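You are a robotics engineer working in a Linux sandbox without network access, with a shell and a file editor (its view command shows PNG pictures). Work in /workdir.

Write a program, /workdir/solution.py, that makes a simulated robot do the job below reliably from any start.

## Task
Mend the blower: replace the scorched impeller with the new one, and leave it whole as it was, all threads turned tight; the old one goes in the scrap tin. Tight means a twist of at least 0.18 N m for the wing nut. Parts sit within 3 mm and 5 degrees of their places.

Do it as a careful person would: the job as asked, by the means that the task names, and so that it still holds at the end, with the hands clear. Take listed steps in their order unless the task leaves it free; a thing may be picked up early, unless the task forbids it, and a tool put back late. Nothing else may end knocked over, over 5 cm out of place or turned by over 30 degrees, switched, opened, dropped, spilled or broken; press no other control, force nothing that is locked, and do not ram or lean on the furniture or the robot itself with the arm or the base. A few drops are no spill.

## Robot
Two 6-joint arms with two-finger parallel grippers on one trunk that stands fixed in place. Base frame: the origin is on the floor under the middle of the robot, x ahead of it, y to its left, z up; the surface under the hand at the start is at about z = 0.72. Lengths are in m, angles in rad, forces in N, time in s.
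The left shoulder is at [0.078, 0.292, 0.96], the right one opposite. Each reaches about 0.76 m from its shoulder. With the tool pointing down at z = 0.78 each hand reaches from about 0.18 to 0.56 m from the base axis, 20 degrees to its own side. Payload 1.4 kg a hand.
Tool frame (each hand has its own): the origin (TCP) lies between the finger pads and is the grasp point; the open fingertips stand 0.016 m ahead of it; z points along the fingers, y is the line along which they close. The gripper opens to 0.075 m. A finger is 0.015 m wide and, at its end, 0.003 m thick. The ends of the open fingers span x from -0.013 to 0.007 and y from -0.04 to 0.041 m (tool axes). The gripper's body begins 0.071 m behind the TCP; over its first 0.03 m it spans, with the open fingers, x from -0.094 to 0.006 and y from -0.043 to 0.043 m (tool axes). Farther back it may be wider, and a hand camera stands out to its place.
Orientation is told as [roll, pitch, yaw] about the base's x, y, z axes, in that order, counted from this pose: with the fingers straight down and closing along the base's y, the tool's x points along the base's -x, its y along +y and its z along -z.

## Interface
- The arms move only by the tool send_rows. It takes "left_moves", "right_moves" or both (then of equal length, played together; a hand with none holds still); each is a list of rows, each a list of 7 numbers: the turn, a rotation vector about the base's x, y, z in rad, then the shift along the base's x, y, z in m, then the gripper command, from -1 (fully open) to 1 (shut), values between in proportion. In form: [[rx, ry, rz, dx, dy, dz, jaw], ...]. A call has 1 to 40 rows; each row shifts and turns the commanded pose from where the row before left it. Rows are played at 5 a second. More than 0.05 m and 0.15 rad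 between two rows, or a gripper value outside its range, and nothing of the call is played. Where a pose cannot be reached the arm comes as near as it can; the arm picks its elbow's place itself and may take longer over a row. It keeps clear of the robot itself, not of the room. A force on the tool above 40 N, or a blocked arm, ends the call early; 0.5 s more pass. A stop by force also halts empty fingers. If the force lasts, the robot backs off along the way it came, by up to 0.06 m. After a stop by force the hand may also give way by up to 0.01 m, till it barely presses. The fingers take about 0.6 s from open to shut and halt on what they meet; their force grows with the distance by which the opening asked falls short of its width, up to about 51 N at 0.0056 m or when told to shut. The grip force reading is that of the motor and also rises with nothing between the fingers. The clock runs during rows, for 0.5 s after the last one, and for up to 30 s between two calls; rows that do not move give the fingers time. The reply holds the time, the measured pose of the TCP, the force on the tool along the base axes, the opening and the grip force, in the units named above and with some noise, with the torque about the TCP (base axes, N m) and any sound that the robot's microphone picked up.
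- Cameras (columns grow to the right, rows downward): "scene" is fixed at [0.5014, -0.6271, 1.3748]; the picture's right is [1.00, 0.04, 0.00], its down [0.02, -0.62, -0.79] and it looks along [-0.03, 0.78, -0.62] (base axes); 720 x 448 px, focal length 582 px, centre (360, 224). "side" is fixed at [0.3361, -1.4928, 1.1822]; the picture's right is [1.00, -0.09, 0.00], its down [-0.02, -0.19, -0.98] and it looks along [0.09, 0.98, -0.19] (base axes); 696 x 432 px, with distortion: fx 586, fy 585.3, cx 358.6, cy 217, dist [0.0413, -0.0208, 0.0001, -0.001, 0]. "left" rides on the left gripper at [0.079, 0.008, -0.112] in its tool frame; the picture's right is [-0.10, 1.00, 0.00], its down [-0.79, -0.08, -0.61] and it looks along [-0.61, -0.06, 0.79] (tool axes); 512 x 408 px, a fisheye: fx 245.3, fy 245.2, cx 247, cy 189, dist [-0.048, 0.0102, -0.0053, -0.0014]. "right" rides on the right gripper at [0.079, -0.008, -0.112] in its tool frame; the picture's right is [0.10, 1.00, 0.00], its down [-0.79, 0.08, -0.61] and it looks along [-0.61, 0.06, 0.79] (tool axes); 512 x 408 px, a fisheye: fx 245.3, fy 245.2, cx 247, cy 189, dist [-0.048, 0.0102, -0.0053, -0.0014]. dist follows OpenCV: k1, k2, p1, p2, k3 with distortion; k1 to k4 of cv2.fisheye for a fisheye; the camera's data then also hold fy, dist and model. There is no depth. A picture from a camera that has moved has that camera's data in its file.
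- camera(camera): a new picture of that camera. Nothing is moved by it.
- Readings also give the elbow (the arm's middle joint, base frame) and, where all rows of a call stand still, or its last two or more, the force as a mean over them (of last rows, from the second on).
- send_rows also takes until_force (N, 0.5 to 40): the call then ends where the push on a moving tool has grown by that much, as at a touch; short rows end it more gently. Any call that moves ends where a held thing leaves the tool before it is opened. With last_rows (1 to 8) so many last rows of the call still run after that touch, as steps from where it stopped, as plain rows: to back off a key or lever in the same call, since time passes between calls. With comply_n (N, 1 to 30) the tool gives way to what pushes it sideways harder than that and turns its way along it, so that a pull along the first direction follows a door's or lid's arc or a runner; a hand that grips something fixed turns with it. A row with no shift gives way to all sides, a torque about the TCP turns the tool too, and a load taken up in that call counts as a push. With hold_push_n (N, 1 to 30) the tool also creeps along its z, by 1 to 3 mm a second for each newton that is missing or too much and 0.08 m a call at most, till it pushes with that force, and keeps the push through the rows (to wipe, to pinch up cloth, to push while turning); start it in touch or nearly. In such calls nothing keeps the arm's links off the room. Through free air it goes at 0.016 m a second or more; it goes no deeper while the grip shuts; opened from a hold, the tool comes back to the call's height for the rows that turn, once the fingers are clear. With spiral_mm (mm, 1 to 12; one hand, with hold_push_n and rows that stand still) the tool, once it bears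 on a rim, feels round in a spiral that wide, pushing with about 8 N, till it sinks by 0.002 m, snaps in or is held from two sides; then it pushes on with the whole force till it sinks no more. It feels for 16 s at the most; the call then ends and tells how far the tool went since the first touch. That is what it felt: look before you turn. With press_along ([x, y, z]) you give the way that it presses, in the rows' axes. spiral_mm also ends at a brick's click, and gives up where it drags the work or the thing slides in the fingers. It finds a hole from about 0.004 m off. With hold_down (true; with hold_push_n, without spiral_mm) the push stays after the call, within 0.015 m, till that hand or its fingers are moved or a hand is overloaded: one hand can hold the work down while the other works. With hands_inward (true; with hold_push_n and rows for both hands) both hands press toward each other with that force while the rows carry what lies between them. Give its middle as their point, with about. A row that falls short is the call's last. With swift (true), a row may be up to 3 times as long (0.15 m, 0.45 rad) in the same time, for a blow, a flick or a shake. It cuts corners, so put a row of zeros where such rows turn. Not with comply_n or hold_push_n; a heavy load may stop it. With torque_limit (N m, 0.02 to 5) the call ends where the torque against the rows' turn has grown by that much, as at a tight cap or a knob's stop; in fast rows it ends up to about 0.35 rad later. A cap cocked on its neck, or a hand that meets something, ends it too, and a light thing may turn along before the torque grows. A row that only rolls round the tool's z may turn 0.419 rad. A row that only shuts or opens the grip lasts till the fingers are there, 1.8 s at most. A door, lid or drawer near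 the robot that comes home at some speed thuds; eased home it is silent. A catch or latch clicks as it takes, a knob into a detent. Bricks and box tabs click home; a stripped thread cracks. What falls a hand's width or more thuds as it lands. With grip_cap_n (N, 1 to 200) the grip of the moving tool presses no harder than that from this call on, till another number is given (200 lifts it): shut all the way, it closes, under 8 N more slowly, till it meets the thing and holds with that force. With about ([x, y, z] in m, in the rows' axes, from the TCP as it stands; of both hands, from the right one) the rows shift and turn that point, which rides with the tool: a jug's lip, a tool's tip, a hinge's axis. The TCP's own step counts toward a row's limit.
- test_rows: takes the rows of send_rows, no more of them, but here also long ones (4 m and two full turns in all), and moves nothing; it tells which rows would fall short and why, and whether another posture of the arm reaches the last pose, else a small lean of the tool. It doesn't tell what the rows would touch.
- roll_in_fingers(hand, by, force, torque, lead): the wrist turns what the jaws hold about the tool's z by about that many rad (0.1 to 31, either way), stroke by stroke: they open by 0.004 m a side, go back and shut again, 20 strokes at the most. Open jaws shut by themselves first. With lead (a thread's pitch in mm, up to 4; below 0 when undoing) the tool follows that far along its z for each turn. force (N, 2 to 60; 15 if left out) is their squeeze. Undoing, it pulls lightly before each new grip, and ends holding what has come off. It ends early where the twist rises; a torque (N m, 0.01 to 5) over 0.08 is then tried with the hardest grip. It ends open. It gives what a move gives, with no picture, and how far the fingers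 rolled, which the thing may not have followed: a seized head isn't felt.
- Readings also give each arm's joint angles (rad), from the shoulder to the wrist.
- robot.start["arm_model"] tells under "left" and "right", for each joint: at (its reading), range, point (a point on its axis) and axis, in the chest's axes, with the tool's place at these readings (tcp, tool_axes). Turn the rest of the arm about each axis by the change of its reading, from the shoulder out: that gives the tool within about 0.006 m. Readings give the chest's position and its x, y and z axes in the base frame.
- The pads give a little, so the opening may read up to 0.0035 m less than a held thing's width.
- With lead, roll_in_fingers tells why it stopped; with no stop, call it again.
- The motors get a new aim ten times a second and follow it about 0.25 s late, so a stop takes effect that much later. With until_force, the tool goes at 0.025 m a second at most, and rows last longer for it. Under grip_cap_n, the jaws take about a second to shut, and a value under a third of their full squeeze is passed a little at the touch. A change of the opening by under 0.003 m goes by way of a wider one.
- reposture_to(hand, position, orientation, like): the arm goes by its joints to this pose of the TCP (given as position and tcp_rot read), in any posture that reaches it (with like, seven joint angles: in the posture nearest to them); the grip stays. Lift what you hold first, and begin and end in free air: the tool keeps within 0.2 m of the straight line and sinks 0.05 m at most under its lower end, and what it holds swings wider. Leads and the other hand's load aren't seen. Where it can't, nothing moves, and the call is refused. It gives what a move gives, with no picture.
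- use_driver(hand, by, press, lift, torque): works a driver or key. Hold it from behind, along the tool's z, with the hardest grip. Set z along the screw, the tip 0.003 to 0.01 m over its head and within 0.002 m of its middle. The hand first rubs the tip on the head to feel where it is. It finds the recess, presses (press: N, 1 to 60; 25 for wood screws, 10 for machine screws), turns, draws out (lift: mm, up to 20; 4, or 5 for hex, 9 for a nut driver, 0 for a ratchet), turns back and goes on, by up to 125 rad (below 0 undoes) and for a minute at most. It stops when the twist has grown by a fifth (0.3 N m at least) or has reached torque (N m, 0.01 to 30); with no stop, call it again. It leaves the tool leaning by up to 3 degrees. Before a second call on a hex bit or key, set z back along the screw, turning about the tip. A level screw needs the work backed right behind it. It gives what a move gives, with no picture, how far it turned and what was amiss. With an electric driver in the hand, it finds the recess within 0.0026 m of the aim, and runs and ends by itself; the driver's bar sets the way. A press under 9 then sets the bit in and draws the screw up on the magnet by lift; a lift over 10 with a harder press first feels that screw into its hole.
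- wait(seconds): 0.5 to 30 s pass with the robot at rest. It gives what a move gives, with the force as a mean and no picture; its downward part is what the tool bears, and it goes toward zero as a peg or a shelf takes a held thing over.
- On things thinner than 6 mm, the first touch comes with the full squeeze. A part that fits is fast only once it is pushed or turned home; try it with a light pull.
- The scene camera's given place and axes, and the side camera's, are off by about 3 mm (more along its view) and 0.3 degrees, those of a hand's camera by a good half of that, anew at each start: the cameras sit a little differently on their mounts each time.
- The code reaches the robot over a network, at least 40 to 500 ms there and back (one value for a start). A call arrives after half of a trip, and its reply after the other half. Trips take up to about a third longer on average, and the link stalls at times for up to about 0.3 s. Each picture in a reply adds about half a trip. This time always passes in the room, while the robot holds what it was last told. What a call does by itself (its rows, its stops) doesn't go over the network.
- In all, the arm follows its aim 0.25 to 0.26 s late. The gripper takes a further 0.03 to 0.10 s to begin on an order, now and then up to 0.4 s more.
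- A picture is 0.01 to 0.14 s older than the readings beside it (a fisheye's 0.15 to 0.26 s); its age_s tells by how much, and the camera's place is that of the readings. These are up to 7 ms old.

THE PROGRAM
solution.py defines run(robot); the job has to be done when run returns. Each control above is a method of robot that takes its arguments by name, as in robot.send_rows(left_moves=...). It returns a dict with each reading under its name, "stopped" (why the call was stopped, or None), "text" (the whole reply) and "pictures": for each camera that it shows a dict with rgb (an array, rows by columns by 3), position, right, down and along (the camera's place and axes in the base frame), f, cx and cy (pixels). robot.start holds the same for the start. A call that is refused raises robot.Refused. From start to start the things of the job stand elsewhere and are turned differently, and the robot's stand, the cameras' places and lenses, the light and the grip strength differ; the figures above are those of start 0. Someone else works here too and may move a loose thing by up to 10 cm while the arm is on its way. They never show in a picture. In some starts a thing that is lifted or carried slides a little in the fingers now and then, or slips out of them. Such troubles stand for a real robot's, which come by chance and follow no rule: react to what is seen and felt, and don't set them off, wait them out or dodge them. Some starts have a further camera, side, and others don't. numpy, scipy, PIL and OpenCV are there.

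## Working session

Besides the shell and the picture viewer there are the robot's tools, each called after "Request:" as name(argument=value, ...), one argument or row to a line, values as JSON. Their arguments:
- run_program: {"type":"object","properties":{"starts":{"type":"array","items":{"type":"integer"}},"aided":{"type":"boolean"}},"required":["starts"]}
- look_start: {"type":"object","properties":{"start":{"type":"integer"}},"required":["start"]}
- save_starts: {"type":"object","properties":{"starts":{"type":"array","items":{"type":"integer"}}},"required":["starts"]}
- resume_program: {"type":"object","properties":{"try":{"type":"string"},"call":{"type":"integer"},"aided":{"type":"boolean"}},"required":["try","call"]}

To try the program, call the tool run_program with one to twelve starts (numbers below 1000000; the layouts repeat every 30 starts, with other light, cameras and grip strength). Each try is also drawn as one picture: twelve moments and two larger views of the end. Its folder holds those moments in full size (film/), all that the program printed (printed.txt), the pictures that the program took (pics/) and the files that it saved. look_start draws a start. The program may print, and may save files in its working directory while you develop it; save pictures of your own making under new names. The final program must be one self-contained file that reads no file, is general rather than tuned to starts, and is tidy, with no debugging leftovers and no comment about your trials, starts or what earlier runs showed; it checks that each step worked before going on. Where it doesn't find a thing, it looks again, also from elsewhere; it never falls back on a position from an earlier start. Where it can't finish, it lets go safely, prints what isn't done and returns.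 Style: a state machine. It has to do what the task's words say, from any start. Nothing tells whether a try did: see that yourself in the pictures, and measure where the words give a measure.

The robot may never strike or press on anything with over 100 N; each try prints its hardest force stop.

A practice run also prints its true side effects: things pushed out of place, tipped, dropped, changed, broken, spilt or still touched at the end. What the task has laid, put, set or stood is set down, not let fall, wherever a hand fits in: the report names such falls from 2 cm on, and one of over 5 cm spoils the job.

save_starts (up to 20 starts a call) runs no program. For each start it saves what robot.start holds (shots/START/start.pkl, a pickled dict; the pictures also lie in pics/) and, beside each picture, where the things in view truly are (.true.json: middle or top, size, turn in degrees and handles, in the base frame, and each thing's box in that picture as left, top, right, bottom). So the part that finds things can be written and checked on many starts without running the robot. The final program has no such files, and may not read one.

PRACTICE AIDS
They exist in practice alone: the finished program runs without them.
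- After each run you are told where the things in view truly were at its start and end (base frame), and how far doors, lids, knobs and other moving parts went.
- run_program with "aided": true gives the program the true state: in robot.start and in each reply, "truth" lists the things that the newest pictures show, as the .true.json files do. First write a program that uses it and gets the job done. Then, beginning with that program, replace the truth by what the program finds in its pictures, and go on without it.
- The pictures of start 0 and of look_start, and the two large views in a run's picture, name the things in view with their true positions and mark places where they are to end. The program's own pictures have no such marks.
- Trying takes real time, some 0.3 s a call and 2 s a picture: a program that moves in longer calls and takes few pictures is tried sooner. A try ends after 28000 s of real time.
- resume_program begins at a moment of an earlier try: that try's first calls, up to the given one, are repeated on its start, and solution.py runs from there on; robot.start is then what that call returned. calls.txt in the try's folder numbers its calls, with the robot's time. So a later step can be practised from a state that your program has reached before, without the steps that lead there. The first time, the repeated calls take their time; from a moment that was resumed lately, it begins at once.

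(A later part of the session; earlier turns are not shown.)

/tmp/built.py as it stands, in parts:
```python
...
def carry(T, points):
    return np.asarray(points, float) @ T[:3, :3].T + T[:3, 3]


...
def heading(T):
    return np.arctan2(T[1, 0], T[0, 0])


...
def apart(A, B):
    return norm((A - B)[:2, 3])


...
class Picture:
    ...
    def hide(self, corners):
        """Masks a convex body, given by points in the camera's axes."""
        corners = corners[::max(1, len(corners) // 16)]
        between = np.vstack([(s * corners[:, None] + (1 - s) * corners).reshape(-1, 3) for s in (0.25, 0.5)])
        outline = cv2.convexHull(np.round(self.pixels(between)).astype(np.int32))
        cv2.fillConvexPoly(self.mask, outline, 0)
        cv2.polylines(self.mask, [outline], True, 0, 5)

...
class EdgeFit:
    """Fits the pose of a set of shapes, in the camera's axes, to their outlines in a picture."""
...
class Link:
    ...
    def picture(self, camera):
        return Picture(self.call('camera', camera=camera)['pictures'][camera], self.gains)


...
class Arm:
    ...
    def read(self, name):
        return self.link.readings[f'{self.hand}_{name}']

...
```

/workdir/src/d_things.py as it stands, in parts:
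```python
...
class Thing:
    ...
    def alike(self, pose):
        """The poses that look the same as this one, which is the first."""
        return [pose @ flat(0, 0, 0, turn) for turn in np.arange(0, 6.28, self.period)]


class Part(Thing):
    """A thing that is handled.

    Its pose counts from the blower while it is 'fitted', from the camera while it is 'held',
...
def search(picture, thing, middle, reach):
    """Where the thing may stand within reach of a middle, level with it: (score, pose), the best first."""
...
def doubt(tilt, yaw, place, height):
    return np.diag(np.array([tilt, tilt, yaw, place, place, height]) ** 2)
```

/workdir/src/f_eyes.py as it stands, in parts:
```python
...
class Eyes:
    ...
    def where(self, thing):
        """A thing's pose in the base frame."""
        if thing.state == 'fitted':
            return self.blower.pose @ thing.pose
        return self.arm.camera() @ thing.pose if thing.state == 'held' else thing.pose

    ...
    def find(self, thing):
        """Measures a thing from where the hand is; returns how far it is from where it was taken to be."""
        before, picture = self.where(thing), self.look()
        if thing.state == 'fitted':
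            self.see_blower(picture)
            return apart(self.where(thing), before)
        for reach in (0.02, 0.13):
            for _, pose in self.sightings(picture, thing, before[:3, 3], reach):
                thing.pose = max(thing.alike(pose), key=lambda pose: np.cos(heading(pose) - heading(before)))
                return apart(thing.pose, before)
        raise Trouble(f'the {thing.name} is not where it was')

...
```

```bash
cd /workdir; cat src/g_hand.py src/h_job.py
```

```text
# ---------------------------------------------------------------- handling parts

TIP_CORNER = np.array([0.005, 0, 0.016])
PECKS = [(0, 0), (0, 0)] + [(radius * np.cos(angle), radius * np.sin(angle)) for radius in (0.0022, 0.004)
                            for angle in np.radians([0, 180, 60, 240, 120, 300])]


class Hand:
    """Picks parts up, sets them down and fits them."""

    def __init__(self, arm, eyes):
        self.arm, self.eyes = arm, eyes

    def travel(self, goal):
        part = self.eyes.held()
        self.arm.travel(goal, TRAVEL + (part.grip.height if part else 0))

    def feel_cover(self):
        """Touches the cover, which tells where the fingertips are in the camera's view."""
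        arm, eyes = self.arm, self.eyes
        corners = [np.array([x, y, 0.074]) for x in (-0.055, 0.055) for y in (-0.03, 0.03)]
        corner = min(corners, key=lambda corner: norm(carry(eyes.blower.pose, corner) - arm.base))
        arm.follow([0.02])
        for height in (0.03, 0.012):
            point = carry(eyes.blower.pose, corner)
            goal = hand_at(point, arm.bearing(point), 0.3)
            self.travel(above(goal, height))
            eyes.see_blower()
        met = arm.descend(goal)
        if met is None or met > 0.008:
            raise Trouble('the cover was not felt where it was seen')
        eyes.see_blower()
        arm.calibration.feel(TIP_CORNER, 0.074)
        arm.go(above(goal, 0.03), learn=False)

    def easiest(self, poses):
        """Of several poses of the tool, the one in reach with the most room and the least roll."""
        poses = [pose for pose in poses if self.arm.reaches(pose) and self.arm.reaches(above(pose, 0.03), 0)]
        if not poses:
            return None
        tips = np.array([plan_view(pose[:3, 3]) for pose in poses])
        room = self.eyes.table.hand_room(tips, np.array([tool_yaw(pose) for pose in poses]), self.eyes.blower)
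        room *= np.array([pose[2, 3] < TABLE + 0.07 for pose in poses])
        return poses[np.argmax(room - 0.01 * abs(np.array([self.arm.roll(pose) for pose in poses])))]

    def grip_for(self, part, leans):
        pose = self.eyes.where(part)
        if slant(pose) < 0.09:
            pose = levelled(pose)
        for lean in leans:
            grip = hand_at(part.grip.height * UP, part.grip.turn, lean)
            goal = self.easiest([alike @ grip for alike in part.alike(pose)])
            if goal is not None:
                return goal
        raise Trouble(f'the {part.name} is out of reach')

    def approach(self, part, leans):
        """Brings the open fingers just above a part, following it if it has moved; returns the grip's pose."""
        self.arm.follow([part.grip.opening])
        height = 0.06
        for _ in range(6):
            self.travel(self.arm.nearest(above(self.grip_for(part, leans), height)))
            moved = self.eyes.find(part)
            goal = self.grip_for(part, leans)
            if height < 0.03 and moved < 0.005 and abs(wrap(tool_yaw(goal) - tool_yaw(self.arm.pose()))) < 0.2:
                return goal
            height = 0.06 if moved > 0.015 else 0.021
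        raise Trouble(f'the {part.name} could not be followed')

    def pick(self, part, leans=(0.2, 0.35, 0.5)):
        arm, grip = self.arm, part.grip
        goal = self.approach(part, leans)
        arm.go(above(goal, 0.014), step=0.01, learn=False)
        arm.settle(above(goal, 0.014), 0.001)
        if grip.ledge is not None:
            gap = carry(goal, TIP_CORNER)[2] - self.eyes.where(part)[2, 3] - grip.ledge
            met = arm.descend(above(goal, -gap))
            if met is None or met > 0.007:
                raise Trouble(f'the {part.name} was not felt where it was seen')
            goal = above(goal, met)
            if part.state == 'loose':
                part.pose = above(part.pose, met)
        arm.go(goal, step=0.008, learn=False)
        if norm(arm.miss()) > 0.006:
            raise Trouble(f'the fingers met something at the {part.name}')
        arm.settle(goal)
        if self.eyes.find(part) > 0.005:
            raise Trouble(f'the {part.name} has moved')
        arm.follow([0.0], grip_cap_n=45)
        if abs(arm.read('width') - grip.width) > 0.003:
            raise Trouble(f'the grip on the {part.name} missed')
        self.take_over(part)
        self.lift(part, 0.045)

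    def take_over(self, part):
        """Notes that a part now moves with the hand, midway between the fingers."""
        local = inv(self.arm.pose()) @ self.eyes.where(part)
        local[1, 3] -= carry(local, part.grip.height * UP)[1]
        part.state, part.pose, self.width = 'held', inv(self.arm.calibration.seat) @ local, self.arm.read('width')

    def holds(self):
        return abs(self.arm.read('width') - self.width) < 0.004

    def lift(self, part, height):
        self.arm.go(self.arm.nearest(above(self.arm.pose(), height)), step=0.008, learn=False)
        if not self.holds() or self.arm.miss()[2] < -0.012:
            raise Trouble(f'the {part.name} did not come along')
        self.eyes.look()

    def holding(self, part, pose):
        """The tool's pose that puts the held part in this one."""
        return pose @ inv(self.arm.calibration.seat @ part.pose)

    def putting(self, part, pose):
        """The tool's pose that puts the held part in this pose, the same way round if that is feasible."""
        goals = [self.holding(part, alike) for alike in part.alike(pose)]
        goal = self.easiest(goals[:1] if part.period > 1 else goals)
        goal = self.easiest(goals) if goal is None else goal
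        if goal is None:
            raise Trouble(f'the place for the {part.name} is out of reach')
        return goal

    def let_go(self, part, wider=0.02):
        """Eases the push on a held part that rests on something, and opens the fingers."""
        arm = self.arm
        here = arm.pose()
        arm.follow([here, here])
        part.state, part.pose = 'loose', self.eyes.where(part)
        arm.follow([min(arm.read('width') + wider, 0.075)])

    def set_down(self, part):
        arm, spot = self.arm, self.eyes.spot_for(part)
        self.travel(above(self.putting(part, spot), 0.04))
        self.eyes.look()
        met = arm.descend(self.putting(part, spot), 0.02)
        if met is None or met > 0.01 or not self.holds():
            raise Trouble(f'the {part.name} did not come to rest on the table')
        self.let_go(part)
        arm.go(above(arm.pose(), 0.06), step=0.02, learn=False)

    def over_tin(self, part):
        """The tool's pose that rests the held part in the tin, tilted as little as the arm's reach allows."""
        middle = self.eyes.tin.pose[:3, 3]
        bearing = self.arm.bearing(middle)
        upright = self.holding(part, np.eye(4))
        sideways = flat(0, 0, 0, bearing - np.pi / 2 - tool_yaw(upright))
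        for inset, tilt in product((0.012, 0.024), np.arange(0.2, 0.86, 0.05)):
            pose = frame(rot(-tilt * towards(bearing + np.pi / 2)), middle - inset * tilt / 0.7 * towards(bearing))
            pose = pose @ sideways
            goal = self.holding(part, above(pose, TABLE + 0.004 - carry(pose, part.corners)[:, 2].min()))
            if self.arm.reaches(goal, 0.012) and self.arm.reaches(above(goal, 0.05)):
                return goal
        raise Trouble('the scrap tin is out of reach')

    def scrap(self, part):
        arm = self.arm
        for _ in range(3):
            self.travel(above(self.over_tin(part), 0.05))
            if self.eyes.find(self.eyes.tin) < 0.015:
                break
        goal = self.over_tin(part)
        arm.go(above(goal, 0.04), step=0.015, learn=False)
        met = arm.descend(goal, 0.03)
        if met is None or met > 0.018 or not self.holds():
            raise Trouble(f'the {part.name} did not come to rest in the tin')
        self.let_go(part, 0.016)
        part.pose = flat(*part.pose[:2, 3], TABLE + 0.004, 0)
        arm.go(shift(*-0.04 * arm.pose()[:3, 2] + 0.02 * UP) @ arm.pose(), step=0.015, learn=False)

    def fit(self, part):
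        """Lowers a held part into its place on the blower, trying beside it where it does not go in."""
        arm, eyes = self.arm, self.eyes
        clear = 0.03 if part is eyes.new else 0.019
        self.travel(above(self.putting(part, eyes.blower.pose @ part.home), clear + 0.025))
        if not eyes.see_blower():
            raise Trouble('the blower is not where it was')
        for x, y in PECKS:
            for step in (0.012, 0.004):
                goal = self.putting(part, eyes.blower.pose @ shift(y, x, 0) @ part.home)
                arm.go(above(goal, clear), step=step, learn=False)
                if step > 0.01:
                    eyes.see_blower()
            arm.settle(above(goal, clear))
            arm.link.heard = ''
            met = arm.descend(goal)
            if part is eyes.new and met is not None and met < 0.008:
                arm.go(above(goal, met - 0.016), step=0.004, learn=False)
                met = arm.pose()[2, 3] - goal[2, 3] if 'snap' in arm.link.heard else None
            if not self.holds():
                raise Trouble(f'the {part.name} slipped')
            if met is not None and met < 0.0045:
                self.let_go(part)
                arm.go(arm.nearest(above(arm.pose(), 0.05)), step=0.015, learn=False)
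                return
            arm.go(above(arm.pose(), 0.015), step=0.008, learn=False)
        raise Trouble(f'the {part.name} does not go into its place')


# ---------------------------------------------------------------- turning wing nuts

class Spanner:
    """Turns wing nuts stroke by stroke; a nut's pose keeps count of its height and of its wings' way."""

    OPEN, TIGHT = 0.046, 0.45

    def __init__(self, arm, eyes, hand):
        self.arm, self.eyes, self.hand = arm, eyes, hand
        self.trim = 0.0

    def stroke_for(self, nut):
        """The longest stroke, and the hand's lean for it, that the arm reaches at a nut's stud."""
        foot = (self.eyes.blower.pose @ nut.home)[:3, 3]
        for span, lean in ((np.pi, 0.3), (np.pi / 2, 0.3), (np.pi / 2, 0.4), (np.pi / 2, 0.5)):
            if all(self.arm.reaches(hand_at(foot + z * UP, self.arm.bearing(foot) + side * (span / 2 + 0.06), lean), 0.008)
                   for side in (-1, 1) for z in (0, 0.02)):
                return span, lean
        raise Trouble('a wing nut is out of reach')

    def swing(self, nut, angle, rise, step, **options):
        """Turns the hand about a nut's stud; returns whether a torque limit stopped it."""
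        stud, start = (self.eyes.blower.pose @ nut.home)[:3, 3], self.arm.goal
        poses = [above(turned(start, stud, angle * s), rise * s) for s in easing(abs(angle) / step)]
        return self.arm.follow(poses, swift=step > 0.15, **options)

    def grip_pose(self, nut, way):
        span, lean = self.stroke_for(nut)
        pose = self.eyes.where(nut)
        first = self.arm.bearing(pose[:3, 3]) - way * (span / 2 + 0.06)
        tips = max(nut.home[2, 3] + nut.grip.height, nut.pose[2, 3] + 0.0014) + self.trim
        return hand_at(carry(self.eyes.blower.pose, [*nut.home[:2, 3], tips]),
                       first + way * (way * (heading(pose) - first) % span), lean)

    def grip(self, nut, way):
        """Takes hold of a nut on its stud, by its boss or by its wing tips, for a stroke that way."""
        arm = self.arm
        for _ in range(6):
            goal, here = self.grip_pose(nut, way), arm.pose()
            arm.follow([here, self.OPEN])
            if apart(goal, here) > 0.015:
                for height in (0.05, 0.022):
                    self.hand.travel(arm.nearest(above(self.grip_pose(nut, way), height)))
                    if not self.eyes.see_blower() and height > 0.03:
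                        raise Trouble('the blower is not where it was')
                arm.go(above(self.grip_pose(nut, way), 0.004), step=0.008, learn=False)
            else:
                arm.follow([above(here, 0.002), above(here, 0.004)])
                self.swing(nut, arm.roll(goal) - arm.roll(here), goal[2, 3] - here[2, 3], 0.3)
            self.eyes.see_blower()
            goal = self.grip_pose(nut, way)
            arm.go(goal, step=0.004, learn=False)
            arm.settle(goal)
            arm.follow([0.0], grip_cap_n=45)
            width = arm.read('width')
            if abs(width - nut.grip.width) < 0.003 or abs(width - 0.033) < 0.004:
                wings = tool_yaw(arm.pose()) + (np.pi / 2 if width > 0.02 else 0)
                nut.pose = flat(*nut.pose[:3, 3], wings - heading(self.eyes.blower.pose))
                return
            self.trim = np.clip(self.trim + (0.0008 if width > nut.grip.width else -0.0008), -0.0025, 0.0025)
        raise Trouble('the fingers find no hold on a wing nut')

    def turn(self, nut, angle, step=0.13, **options):
        """Turns a gripped nut; returns whether a torque limit stopped it."""
        before = self.arm.roll(self.arm.pose())
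        stopped = self.swing(nut, angle, angle / (2 * np.pi) * PITCH, step, **options)
        if nut.state == 'fitted':
            angle = self.arm.roll(self.arm.pose()) - before
            nut.pose = nut.pose @ flat(0, 0, angle / (2 * np.pi) * PITCH, angle)
            nut.pose[2, 3] = np.clip(nut.pose[2, 3], nut.home[2, 3], FREE_NUT)
        return stopped

    def room(self, nut, way):
        """How far the hand can still turn that way."""
        return self.stroke_for(nut)[0] / 2 - way * self.arm.roll(self.arm.goal)

    def comes_free(self):
        """Tries a gripped nut with a light pull."""
        here = self.arm.pose()
        self.arm.go(above(here, 0.01), step=0.005, learn=False)
        if self.arm.pose()[2, 3] - here[2, 3] > 0.005:
            return True
        self.arm.follow([here, here])
        return False

    def undo(self, nut):
        """Unscrews a nut and lifts it off."""
        for _ in range(int(9 * 2 * np.pi / self.stroke_for(nut)[0])):
            self.grip(nut, 1)
            self.turn(nut, self.room(nut, 1), 0.13 if nut.pose[2, 3] < nut.home[2, 3] + 0.0003 else 0.3)
            if nut.pose[2, 3] > FREE_NUT - 0.0007:
                on_stud = nut.pose
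                self.hand.take_over(nut)
                if self.comes_free():
                    self.hand.lift(nut, 0.02)
                    return
                nut.state, nut.pose = 'fitted', on_stud
        raise Trouble('a wing nut does not come off')

    def start(self, nut):
        """Sets a held nut on its stud and turns it till the thread takes."""
        arm, eyes, span = self.arm, self.eyes, self.stroke_for(nut)[0]

        def on_stud(x=0.0, y=0.0):
            stud = carry(eyes.blower.pose, [*nut.home[:2, 3], FREE_NUT])
            yaw = arm.bearing(stud) + span / 2
            upright = self.hand.holding(nut, np.eye(4))
            return flat(*stud, yaw) @ flat(x, y, 0, -tool_yaw(upright)) @ upright

        self.hand.travel(arm.nearest(above(on_stud(), 0.035)))
        if not eyes.see_blower():
            raise Trouble('the blower is not where it was')
        for x, y in PECKS:
            arm.go(above(on_stud(x, y), 0.011), step=0.01, learn=False)
            eyes.see_blower()
            goal = on_stud(x, y)
            arm.go(above(goal, 0.006), step=0.004, learn=False)
            arm.settle(above(goal, 0.006))
            met = arm.descend(goal, 0.009)
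            if met is not None and -0.003 < met < 0.004:
                arm.follow([above(goal, min(met, 0.001) - 0.004)] * 2)
                self.turn(nut, -span)
                if not self.comes_free():
                    wings = heading(eyes.where(nut)) - heading(eyes.blower.pose)
                    nut.state, nut.pose = 'fitted', flat(*nut.home[:2, 3], FREE_NUT - span / (2 * np.pi) * PITCH, wings)
                    return
                self.swing(nut, span, 0.002, 0.3)
            else:
                arm.go(above(arm.pose(), 0.012), step=0.006, learn=False)
            if not self.hand.holds():
                raise Trouble('a wing nut slipped')
        raise Trouble('a wing nut does not take its thread')

    def tighten(self, nut):
        """Screws a nut down till the twist shows that it is tight."""
        arm = self.arm
        for _ in range(int(9 * 2 * np.pi / self.stroke_for(nut)[0])):
            self.grip(nut, -1)
            if self.turn(nut, -self.room(nut, -1), torque_limit=0.2):
                while abs(arm.read('moment')[2]) < self.TIGHT and self.room(nut, -1) > 0:
                    self.turn(nut, -0.1)
            if abs(arm.read('moment')[2]) >= self.TIGHT:
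                here = arm.pose()
                arm.follow([here, here, self.OPEN])
                arm.go(arm.nearest(above(here, 0.04)), step=0.015, learn=False)
                return
        raise Trouble('a wing nut does not get tight')


# ---------------------------------------------------------------- the job

class Job:
    """The state machine; each state is a method that returns the next one, and trouble leads to `recover`."""

    TRIES = 5

    def __init__(self, robot):
        self.link = Link(robot)
        self.arm = Arm(self.link, 'left')
        self.eyes = eyes = Eyes(self.arm)
        self.hand = Hand(self.arm, eyes)
        self.spanner = Spanner(self.arm, eyes, self.hand)
        stack = [eyes.cover, eyes.guard, *eyes.nuts]
        self.steps = ([(part, 'on the table') for part in stack[::-1]] + [(eyes.old, 'in the tin')]
                      + [(part, 'on the blower') for part in [eyes.new] + stack])
        self.state, self.failures = self.make_room, 0

    def run(self):
        while self.state:
            self.advance()

    def advance(self):
        try:
            self.state = self.state()
        except Trouble as trouble:
            print(f'Trouble: {trouble}.')
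            self.failures += 1
            self.state = self.recover if self.failures < self.TRIES else self.give_up

    def make_room(self):
        idle = Arm(self.link, 'right')
        idle.go(hand_at(idle.base + [0.16, 0, TABLE + 0.245], 0, 0))
        return self.calibrate

    def calibrate(self):
        self.eyes.find_blower()
        if self.eyes.guard.state == 'fitted':
            self.hand.feel_cover()
        return self.survey

    def survey(self):
        self.eyes.survey()
        return self.take

    def take(self):
        part, place = self.steps[0]
        if part not in self.eyes.nuts:
            self.hand.pick(part)
        elif part.state == 'loose':
            self.hand.pick(part, [self.spanner.stroke_for(part)[1]])
        elif place == 'on the table':
            self.spanner.undo(part)
        return self.deliver

    def deliver(self):
        part, place = self.steps[0]
        if place == 'on the table':
            self.hand.set_down(part)
        elif place == 'in the tin':
            self.hand.scrap(part)
        elif part in self.eyes.nuts:
            if part.state == 'held':
                self.spanner.start(part)
            self.spanner.tighten(part)
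        else:
            self.hand.fit(part)
        return self.check

    def check(self):
        (part, place), eyes = self.steps[0], self.eyes
        if place == 'on the table':
            eyes.find(part)
        elif place == 'in the tin':
            eyes.find(part)
            if clearance(eyes.tin, eyes.tin.pose, plan_view(part.pose[:3, 3])) > 0:
                raise Trouble(f'the {part.name} lies beside the tin')
            part.state = 'scrapped'
        elif part not in eyes.nuts:
            eyes.find(part)
            print('CHECK', mm(log6(inv(eyes.blower.pose @ part.home) @ part.pose)))
            part.state, part.pose = 'fitted', part.home
        self.steps, self.failures = self.steps[1:], 0
        return self.take if self.steps else self.finish

    def recover(self):
        return self.give_up

    def finish(self):
        here = self.arm.pose()
        self.arm.travel(hand_at(self.arm.base + [0.22, 0, TABLE + 0.27], 0, 0), TRAVEL + 0.03)

    def give_up(self):
        for part, place in self.steps:
            print(f'Not done: the {part.name} is not {place}.')


def run(robot):
    Job(robot).run()
```

```bash
cd /workdir; cat dev/w.py dev/h.py dev/ov.py dev/common.py; cat solution.py
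```

```text
# dev wrapper: logging, checkpoints, resume
from h import *
import h,traceback,functools
G={'n':0,'truth':[],'job':None}
def out(*a): print(f"[{G['n']} {G['job'].link.readings['time_s']:.0f}]",*a)
def tr(name): return [t for t in G['truth'] if t['name']==name]
NAMES={'fan cover':'blue fan cover','new impeller':'impeller'}
def wrapm(cls,name,after):
    f=getattr(cls,name)
    @functools.wraps(f)
    def g(self,*a,**k):
        r=f(self,*a,**k)
        try: after(self,r,*a,**k)
        except Exception: traceback.print_exc(file=sys.stdout)
        return r
    setattr(cls,name,g)
def called(link,r,name,**k):
    G['n']+=1
    if 'truth' in r and name=='camera': G['truth']=r['truth']
    x=[l for l in r['text'].split('\n') if l.strip() and not l.startswith(('left_','right_','chest','time','left joints','right joints'))]
    if name!='camera' and (x or r['stopped']): out('   >',r['stopped'],x,'M',r['left_moment'],'w',r['left_width'])
    if 'grip_cap_n' in k: out('   grip',r['left_width'],r['left_grip_force'],'miss',mm(G['job'].arm.miss()),'tipB',tipB())
    if name=='camera':
        p=r['pictures']['left'];G['last']=({a:b for a,b in p.items() if a!='rgb'},np.asarray(p['rgb']))
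def tipB():
    j=G['job']
    return mm(carry(inv(j.arm.calibration.blower)@j.arm.pose(),TIP))
def trueB():
    if 'B' not in G:
        t=tr('blue fan cover')
        if not t: return None
        G['B']=flat(*t[0]['centre'][:2],.72,rad(t[0]['yaw']))
    j=G['job'];B=G['B']
    return B if np.cos(heading(B)-heading(j.arm.calibration.blower))>0 else B@flat(0,0,0,np.pi)
def versus(part):
    j=G['job'];B=trueB();ts=tr(NAMES.get(part.name,part.name))
    if B is None or not ts or part.pose is None: return ''
    E=inv(j.arm.calibration.blower)@j.eyes.where(part);Ts=[(inv(B)@tpose(t),t) for t in ts];T,t=min(Ts,key=lambda x:apart(x[0],E))
    return f"true {mm(T[:3,3])} yaw {np.degrees(heading(T)):.0f} tilt {t.get('tilt')} err {mm((E-T)[:3,3])} {np.degrees(wrap(heading(E)-heading(T),part.period)):.0f}deg slant {np.degrees(slant(E)):.1f}"
def looked(e,p):
    part=e.held();meta,rgb=G['last'];d=os.path.join('looks');os.makedirs(d,exist_ok=True)
    pickle.dump(dict(meta=meta,png=cv2.imencode('.png',rgb)[1],gains=e.arm.link.gains,pose=p.pose,tool=e.arm.pose(),seat=e.calibration.seat,width=e.arm.read('width'),B=e.calibration.blower,truth=G['truth'],parts=[(x.name,x.state,x.pose) for x in e.parts+[e.tin]]),open(f"{d}/{G['n']}.pkl",'wb'))
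    if part: L=e.calibration.seat@part.pose;out('   held',part.name,'grip pt',mm(carry(L,part.grip.height*UP)),'ytilt',np.degrees(L[1,2]).round(1),versus(part))
wrapm(Link,'call',called);wrapm(Eyes,'look',looked)
wrapm(Eyes,'find',lambda e,r,t:out('   find',t.name,t.state,mm(r),versus(t)))
wrapm(Arm,'descend',lambda a,r,*x:out('   met',None if r is None else mm(r),'miss',mm(a.miss()),'F',a.read('contact_force')))
wrapm(Spanner,'comes_free',lambda s,r:out('   free',r))
wrapm(Spanner,'turn',lambda s,r,nut,angle,*a,**k:out('   turn',round(np.degrees(angle)),r,'z',mm(nut.pose[2,3]) if nut.state=='fitted' else '','Mz',s.arm.read('moment')[2],'miss',mm(s.arm.miss()),'w',s.arm.read('width'),'trim',mm(s.trim)))
wrapm(Eyes,'survey',lambda e,r:[out('   spot',p.name,mm(p.spot[:2,3]),round(np.degrees(heading(p.spot)))) for p in e.parts if p.spot is not None])
_obs=Calibration.observe
def observe(c,fitter,reach):
    j=G['job'];t0=tipB();f=fitter.fit
    def spy(*a,**k): fitter.res=f(*a,**k);return fitter.res
    fitter.fit=spy;ok=_obs(c,fitter,reach);d=tipB()-t0
    if not ok or abs(d).max()>1.2: out('   see',ok,int(fitter.res.good),fitter.res.seen,'tip',tipB(),'corr',d.round(1))
    return ok
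Calibration.observe=observe
_feel=Calibration.feel
def feel(c,*a): t0=tipB();_feel(c,*a);out('   feel corr',(tipB()-t0).round(1),'seat',mm(c.state[c.SEAT]))
Calibration.feel=feel
Link.__getstate__=lambda s:{k:v for k,v in s.__dict__.items() if k!='robot'}
def play(robot,resume=None,until=None,prepare=None):
    sys.stdout=open('out.txt','w',1)
    if resume:
        job,g=pickle.load(open(resume,'rb'));G.update(g);job.link.robot=robot
        if 'left_position' in robot.start: job.link.readings=robot.start
    else: job=Job(robot)
    G['job']=job
    if prepare: prepare(job)
    try:
        while job.state:
            s=job.state.__name__;out(s.upper(),*((job.steps[0][0].name,job.steps[0][1]) if job.steps else ()),len(job.steps))
            os.makedirs('ck',exist_ok=True);pickle.dump((job,{k:v for k,v in G.items() if k in('n','B','truth')}),open(f"ck/{G['n']}.pkl",'wb'))
            if until and until(job): break
            job.advance()
    except Exception: traceback.print_exc(file=sys.stdout)
    out('END')
import sys,pickle,os,time,glob
src=''.join(open(f).read() for f in sorted(glob.glob('/workdir/src/[a-y]_*.py')))
_f=f'/tmp/built.py'
exec(compile(src,_f,'exec'))
try: open(_f,'w').write(src)
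except Exception: pass
np.set_printoptions(suppress=True,linewidth=220,precision=4)
rad=np.radians
def mm(v): return (np.asarray(v)*1e3).round(1)
def tpose(t):
    if 'top' in t: return flat(*t['top'][:2],.72,rad(t['yaw']))
    return flat(*t['centre'][:2],t['foot_top_z'][0],rad(t['yaw']))
from h import *
def overlay(p,T,shapes,z=3,box=None,cols=None):
    """p picture, T pose of shapes in camera axes"""
    f=EdgeFit(p,shapes);pts,at,nr,cs=f.edges(T)
    if box is None:
        c=(at.min(0)+at.max(0))/2;h=max(40,(at.max(0)-at.min(0)).max()/2+12);box=(c[0]-h,c[1]-h,2*h)
    x0,y0,s=box;k=z/s
    M=np.array([[k,0,(-x0+.5)*k-.5],[0,k,(-y0+.5)*k-.5]]);im=cv2.warpAffine(np.clip(p.rgb*(.6+.4*p.mask[...,None]),0,255).astype(np.uint8),M,(z,z),flags=cv2.INTER_CUBIC)
    for a in at: cv2.circle(im,tuple(int(v) for v in np.round(M@[*a,1])),1,(0,255,0),-1)
    return im
def sheet(ims,cols,out):
    while len(ims)%cols: ims=ims+[ims[0]*0]
    cv2.imwrite(out,np.vstack([np.hstack(ims[i:i+cols]) for i in range(0,len(ims),cols)])[...,::-1])
def plane(p,T,z,reach,size):
    g=level_grid([0,0,z],reach,2*reach/(size-1));rgb,seen=p.from_above(carry(T,g.reshape(-1,3)).reshape(g.shape));return np.clip(rgb,0,255).astype(np.uint8)[::-1,::-1].copy()
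import pickle,json,glob,numpy as np
def load(i):
    s=pickle.load(open(f'/workdir/shots/{i}/start.pkl','rb'))
    th={}
    for f in sorted(glob.glob(f'/workdir/shots/{i}/pics/*.true.json')):
        for t in json.load(open(f))['things']:
            th.setdefault(t['name'],t)
    return s,th
import sys; sys.path.insert(0,'/workdir/dev')
import w
def run(robot): w.play(robot)
```

```bash
cd /workdir; grep -v -E '^\s+(File|\^|~)' runs/018_start8/out.txt | head -70 | cut -c1-200; ls runs/018_start8/ck runs/018_start0/ck runs/018_start6/ck; tail -n 32 runs/018_start0/out.txt | head -8 | cut -c1-200
```

```text
[0 0] MAKE_ROOM wing nut on the table 10
[1 3] CALIBRATE wing nut on the table 10
[15 25]    see True 217 304 tip [ 24.3   8.2 201. ] corr [4.1 2.7 0.5]
[17 28]    see True 167 238 tip [ 19.2   5.8 159.2] corr [ 0.8  1.7 -0.2]
[23 41]    see True 183 263 tip [ 18.5   2.5 118.9] corr [-0.4 -1.2 -0.8]
[26 46]    see True 146 203 tip [ 56.5  31.7 102.8] corr [ 1.4 -0.5 -0.5]
[30 51]    met 0.7 miss [-0.3  1.4  4.2] F [-2.1, 1.1, 6.3]
[31 51]    feel corr [0.1 0.  0.3] seat [-3.   0.3  0.7 -0.7  0.1 -0.8]
[32 53] SURVEY wing nut on the table 10
[44 68]    spot fan cover [520. 200.] -33
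[44 68]    spot finger guard [380. 610.] -46
[44 68]    spot wing nut [400. 280.] -3
[44 68]    spot wing nut [370. 350.] -14
[44 68] TAKE wing nut on the table 10
[47 83]    see True 70 86 tip [-75.3  -0.4 129.5] corr [-1.3  0.9  0.1]
[51 87]    see True 83 86 tip [-72.5   0.2  84.6] corr [-0.3  1.4  0.2]
[55 93]    grip 0.0132 38.9 miss [-0.1 -0.4  0.8] tipB [-72.3   0.3  79. ]
[56 96]    turn 100 False z 76.3 Mz -0.04 miss [-0.8 -0.1 -0.3] w 0.0132 trim 0.0
[60 102]    see True 118 245 tip [-72.   -0.7  85. ] corr [0.4 0.1 1.6]
[63 107]    grip 0.0131 39.6 miss [-0.3  0.3  0.2] tipB [-71.6   0.1  78.4]
[64 113]    turn 180 False z 76.8 Mz -0.07 miss [-0.6 -0.1 -0.4] w 0.0131 trim 0.0
[75 128]    grip 0.0134 39.9 miss [ 0.3  0.9 -0.1] tipB [-71.5  -0.8  78.1]
[76 131]    turn 179 False z 77.3 Mz -0.02 miss [ 0.1  0.1 -0.5] w 0.0134 trim 0.0
[85 144]    grip 0.0131 39.2 miss [-0.3  0.5 -0.6] tipB [-71.5  -0.1  78.1]
[86 147]    turn 179 False z 77.8 Mz -0.06 miss [-0.9 -1.1 -1.2] w 0.0131 trim 0.0
[97 163]    grip 0.0132 39.5 miss [0.9 0.1 0. ] tipB [-72.5  -0.8  79.2]
[98 166]    turn 179 False z 78.3 Mz -0.01 miss [-0.9 -1.  -1. ] w 0.0132 trim 0.0
[109 180]    grip 0.0131 41.1 miss [-0.3 -0.7 -0.4] tipB [-72.3   0.7  79.3]
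[110 184]    turn 179 False z 78.8 Mz -0.1 miss [-0.3 -0.2 -0.7] w 0.0131 trim 0.0
[117 194]    grip 0.0135 39.6 miss [-1.2 -0.5 -2.9] tipB [-71.7   1.3  77.3]
[118 197]    turn 179 False z 79.3 Mz -0.01 miss [-0.   0.6 -2.8] w 0.0134 trim 0.0
[129 212]    grip 0.013 40.5 miss [0.3 0.3 2.5] tipB [-72.   -0.4  83.2]
[130 215]    turn 179 False z 79.8 Mz -0.03 miss [0.1 0.2 1.6] w 0.013 trim 0.0
[136 225]    grip 0.0129 41.5 miss [ 0.4  0.7 -0.2] tipB [-71.7  -0.7  80.9]
[137 228]    turn 180 False z 80.3 Mz -0.1 miss [-0.3 -0.9 -0.3] w 0.0129 trim 0.0
[148 243]    grip 0.0128 42.1 miss [-0.5  1.  -0.9] tipB [-70.9  -0.3  80.8]
[149 246]    turn 179 False z 80.8 Mz -0.1 miss [-0.9 -1.1 -1.3] w 0.0127 trim 0.0
[157 258]    grip 0.0127 43.0 miss [ 0.  -0.6  0.6] tipB [-72.4   0.4  82.8]
[158 261]    turn 179 False z 81.3 Mz -0.08 miss [-0.7 -0.9  0.2] w 0.0126 trim 0.0
[169 276]    grip 0.0126 42.2 miss [ 0.8 -0.2  0.8] tipB [-72.6  -0.6  83.4]
[170 279]    turn 179 False z 81.8 Mz -0.07 miss [ 0.7 -0.2  0.1] w 0.0126 trim 0.0
[172 282]    free False
[181 294]    grip 0.0124 43.2 miss [-0.3  0.3 -0. ] tipB [-71.6   0.1  83.1]
[182 298]    turn 179 False z 82.0 Mz -0.06 miss [ 0.3 -0.1  1.2] w 0.0124 trim 0.0
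[183 299]    free True
Traceback (most recent call last):
ValueError: need at least one array to concatenate
[185 301] END
runs/018_start0/ck:
0.pkl
1.pkl
33.pkl
45.pkl

runs/018_start6/ck:
0.pkl
1.pkl
32.pkl
44.pkl

runs/018_start8/ck:
0.pkl
1.pkl
32.pkl
44.pkl
  File "/tmp/built.py", line 1541, in advance
    self.state = self.state()
                 ~~~~~~~~~~^^
  File "/tmp/built.py", line 1569, in take
    self.spanner.undo(part)
    ~~~~~~~~~~~~~~~~~^^^^^^
  File "/tmp/built.py", line 1462, in undo
    self.hand.lift(nut, 0.02)
```

```bash
cd /workdir; python - <<'E'
import re
p='src/f_eyes.py';s=open(p).read()
s=s.replace('''        if part:
            fit = EdgeFit(picture, part.shapes).fit(part.pose, doubt(0.03, 0.04, 0.002, 0.002), 16)
            if fit.good > max(20, 0.3 * fit.seen):
                part.pose = fit.pose
            for shape in part.shapes:
                picture.hide(carry(part.pose, shape.corners))
        return picture
''','''        if part in self.nuts:
            before = self.where(part)
            score, pose = search(picture, part, before[:3, 3], 0.003)[0]
            if score > 0.5 and apart(pose, before) < 0.008:
                part.pose = inv(picture.pose) @ part.same_way(pose, before)
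        elif part:
            fit = EdgeFit(picture, part.shapes).fit(part.pose, doubt(0.03, 0.04, 0.002, 0.002), 16)
            if fit.good > max(20, 0.3 * fit.seen):
                part.pose = fit.pose
        for shape in part.shapes if part else ():
            picture.hide(carry(part.pose, shape.corners))
        return picture
''')
s=s.replace("thing.pose = max(thing.alike(pose), key=lambda pose: np.cos(heading(pose) - heading(before)))","thing.pose = thing.same_way(pose, before)")
open(p,'w').write(s)
p='src/d_things.py';s=open(p).read()
s=s.replace('''for turn in np.arange(0, 6.28, self.period)]
''','''for turn in np.arange(0, 6.28, self.period)]

    def same_way(self, pose, other):
        """The pose that looks like the one, and is turned most like the other."""
        return max(self.alike(pose), key=lambda pose: np.cos(heading(pose) - heading(other)))
''')
open(p,'w').write(s)
E
cd dev; python -c "import w"
```

```text
(no output)
```

Request:
run_program(
  starts=[8,3,6],
  aided=true,
)

```text
start 8: the program ran to its end; ended at 1514 s after 921 calls; force stops 0; side effects: none; picture: runs/019_start8/film.png
truly, at the start (base frame, m): blower body middle [0.354, 0.069, 0.762], turned -52.0 degrees; blue fan cover middle [0.339, 0.057, 0.799], turned -52.0 degrees; finger guard middle [0.339, 0.057, 0.804], turned -52.0 degrees; impeller middle [0.27, 0.284, 0.747], turned 74.0 degrees; wing nut middle [0.294, 0.114, 0.805], turned -52.0 degrees; wing nut middle [0.383, 0.001, 0.805], turned -52.0 degrees; scorched impeller middle [0.339, 0.057, 0.787], turned -52.0 degrees; scrap tin top [0.657, -0.036, 0.724], turned -68.0 degrees; spares board middle [0.258, 0.308, 0.724], turned -62.0 degrees; leaflet middle [0.602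, 0.366, 0.853], turned -37.0 degrees; scrap tin middle [0.657, -0.036, 0.737], turned -68.0 degrees
truly, at the end (base frame, m): blower body middle [0.354, 0.07, 0.762], turned -52.0 degrees; blue fan cover middle [0.339, 0.058, 0.799], turned -52.0 degrees; finger guard middle [0.339, 0.057, 0.804], turned -53.0 degrees; impeller middle [0.339, 0.058, 0.787], turned 38.0 degrees; wing nut middle [0.295, 0.115, 0.805], turned -131.0 degrees; wing nut middle [0.383, 0.001, 0.805], turned 2.0 degrees; scorched impeller middle [0.64, -0.031, 0.743], turned -119.0 degrees; scrap tin top [0.657, -0.036, 0.724], turned -68.0 degrees; spares board middle [0.258, 0.308, 0.724], turned -62.0 degrees; leaflet middle [0.621, 0.391, 0.853], turned -45.0 degrees

start 3: the program ran to its end; ended at 408 s after 302 calls; force stops 0; side effects: blower nut is still touched; picture: runs/019_start3/film.png
truly, at the start (base frame, m): blower body middle [0.482, 0.189, 0.762], turned -14.0 degrees; blue fan cover middle [0.478, 0.171, 0.799], turned -14.0 degrees; finger guard middle [0.478, 0.171, 0.804], turned -14.0 degrees; impeller middle [0.35, 0.483, 0.747], turned 0.0 degrees; wing nut middle [0.408, 0.188, 0.805], turned -14.0 degrees; wing nut middle [0.548, 0.154, 0.805], turned -14.0 degrees; scorched impeller middle [0.478, 0.171, 0.787], turned -14.0 degrees; scrap tin top [0.74, 0.047, 0.724], turned -34.0 degrees; spares board middle [0.338, 0.405, 0.724], turned -62.0 degrees; leaflet middle [0.648, 0.454, 0.853], turned -48.0 degrees
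truly, at the end (base frame, m): blower body middle [0.482, 0.189, 0.762], turned -14.0 degrees; blue fan cover middle [0.478, 0.171, 0.799], turned -14.0 degrees; finger guard middle [0.478, 0.171, 0.804], turned -14.0 degrees; impeller middle [0.35, 0.483, 0.747], turned 0.0 degrees; wing nut middle [0.408, 0.187, 0.805], turned -14.0 degrees; wing nut middle [0.548, 0.154, 0.81], turned 140.0 degrees; scorched impeller middle [0.478, 0.171, 0.787], turned -14.0 degrees; scrap tin top [0.74, 0.047, 0.724], turned -34.0 degrees; scrap tin middle [0.74, 0.047, 0.737], turned -34.0 degrees; leaflet middle [0.648, 0.454, 0.853], turned -48.0 degrees; take-away box right side middle [0.311, 0.172, 0.611], turned to 0.0 degrees (shut 90.0, open 0.0); spares board middle [0.338, 0.405, 0.724], turned -62.0 degrees; take-away box right front ear middle [0.23, 0.254, 0.611], turned to -0.0 degrees (shut 90.0, open 0.0)
truly, parts that move: take-away box right side turns from 90 (shut) to 0 (open) degrees: 0 at the start, 0 to 0 on the way, 0 at the end; take-away box right front ear turns from 90 (shut) to 0 (open) degrees: -0 at the start, -0 to -0 on the way, -0 at the end

start 6: the program ran to its end; ended at 74 s after 44 calls; force stops 0; side effects: none; picture: runs/019_start6/film.png
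truly, at the start (base frame, m): blower body middle [0.541, 0.115, 0.762], turned -110.0 degrees; blue fan cover middle [0.523, 0.122, 0.799], turned -110.0 degrees; finger guard middle [0.523, 0.122, 0.804], turned -110.0 degrees; impeller middle [0.621, 0.383, 0.747], turned 91.0 degrees; wing nut middle [0.547, 0.189, 0.805], turned -110.0 degrees; wing nut middle [0.499, 0.054, 0.805], turned -110.0 degrees; scorched impeller middle [0.523, 0.122, 0.787], turned -110.0 degrees; scrap tin top [0.612, -0.165, 0.724], turned -106.0 degrees; scrap tin middle [0.612, -0.165, 0.737], turned -106.0 degrees
truly, at the end (base frame, m): blower body middle [0.541, 0.115, 0.762], turned -110.0 degrees; blue fan cover middle [0.523, 0.122, 0.799], turned -110.0 degrees; finger guard middle [0.523, 0.122, 0.804], turned -110.0 degrees; impeller middle [0.621, 0.383, 0.747], turned 91.0 degrees; wing nut middle [0.547, 0.189, 0.805], turned -110.0 degrees; wing nut middle [0.499, 0.054, 0.805], turned -110.0 degrees; scorched impeller middle [0.523, 0.122, 0.787], turned -110.0 degrees; scrap tin top [0.612, -0.165, 0.724], turned -106.0 degrees; smoker lid middle [0.161, 0.949, 0.872], turned to -0.0 degrees (shut 0.0, open 102.0)
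truly, parts that move: smoker lid turns from 0 (shut) to 102 (open) degrees: -0 at the start, -0 to -0 on the way, -0 at the end
```

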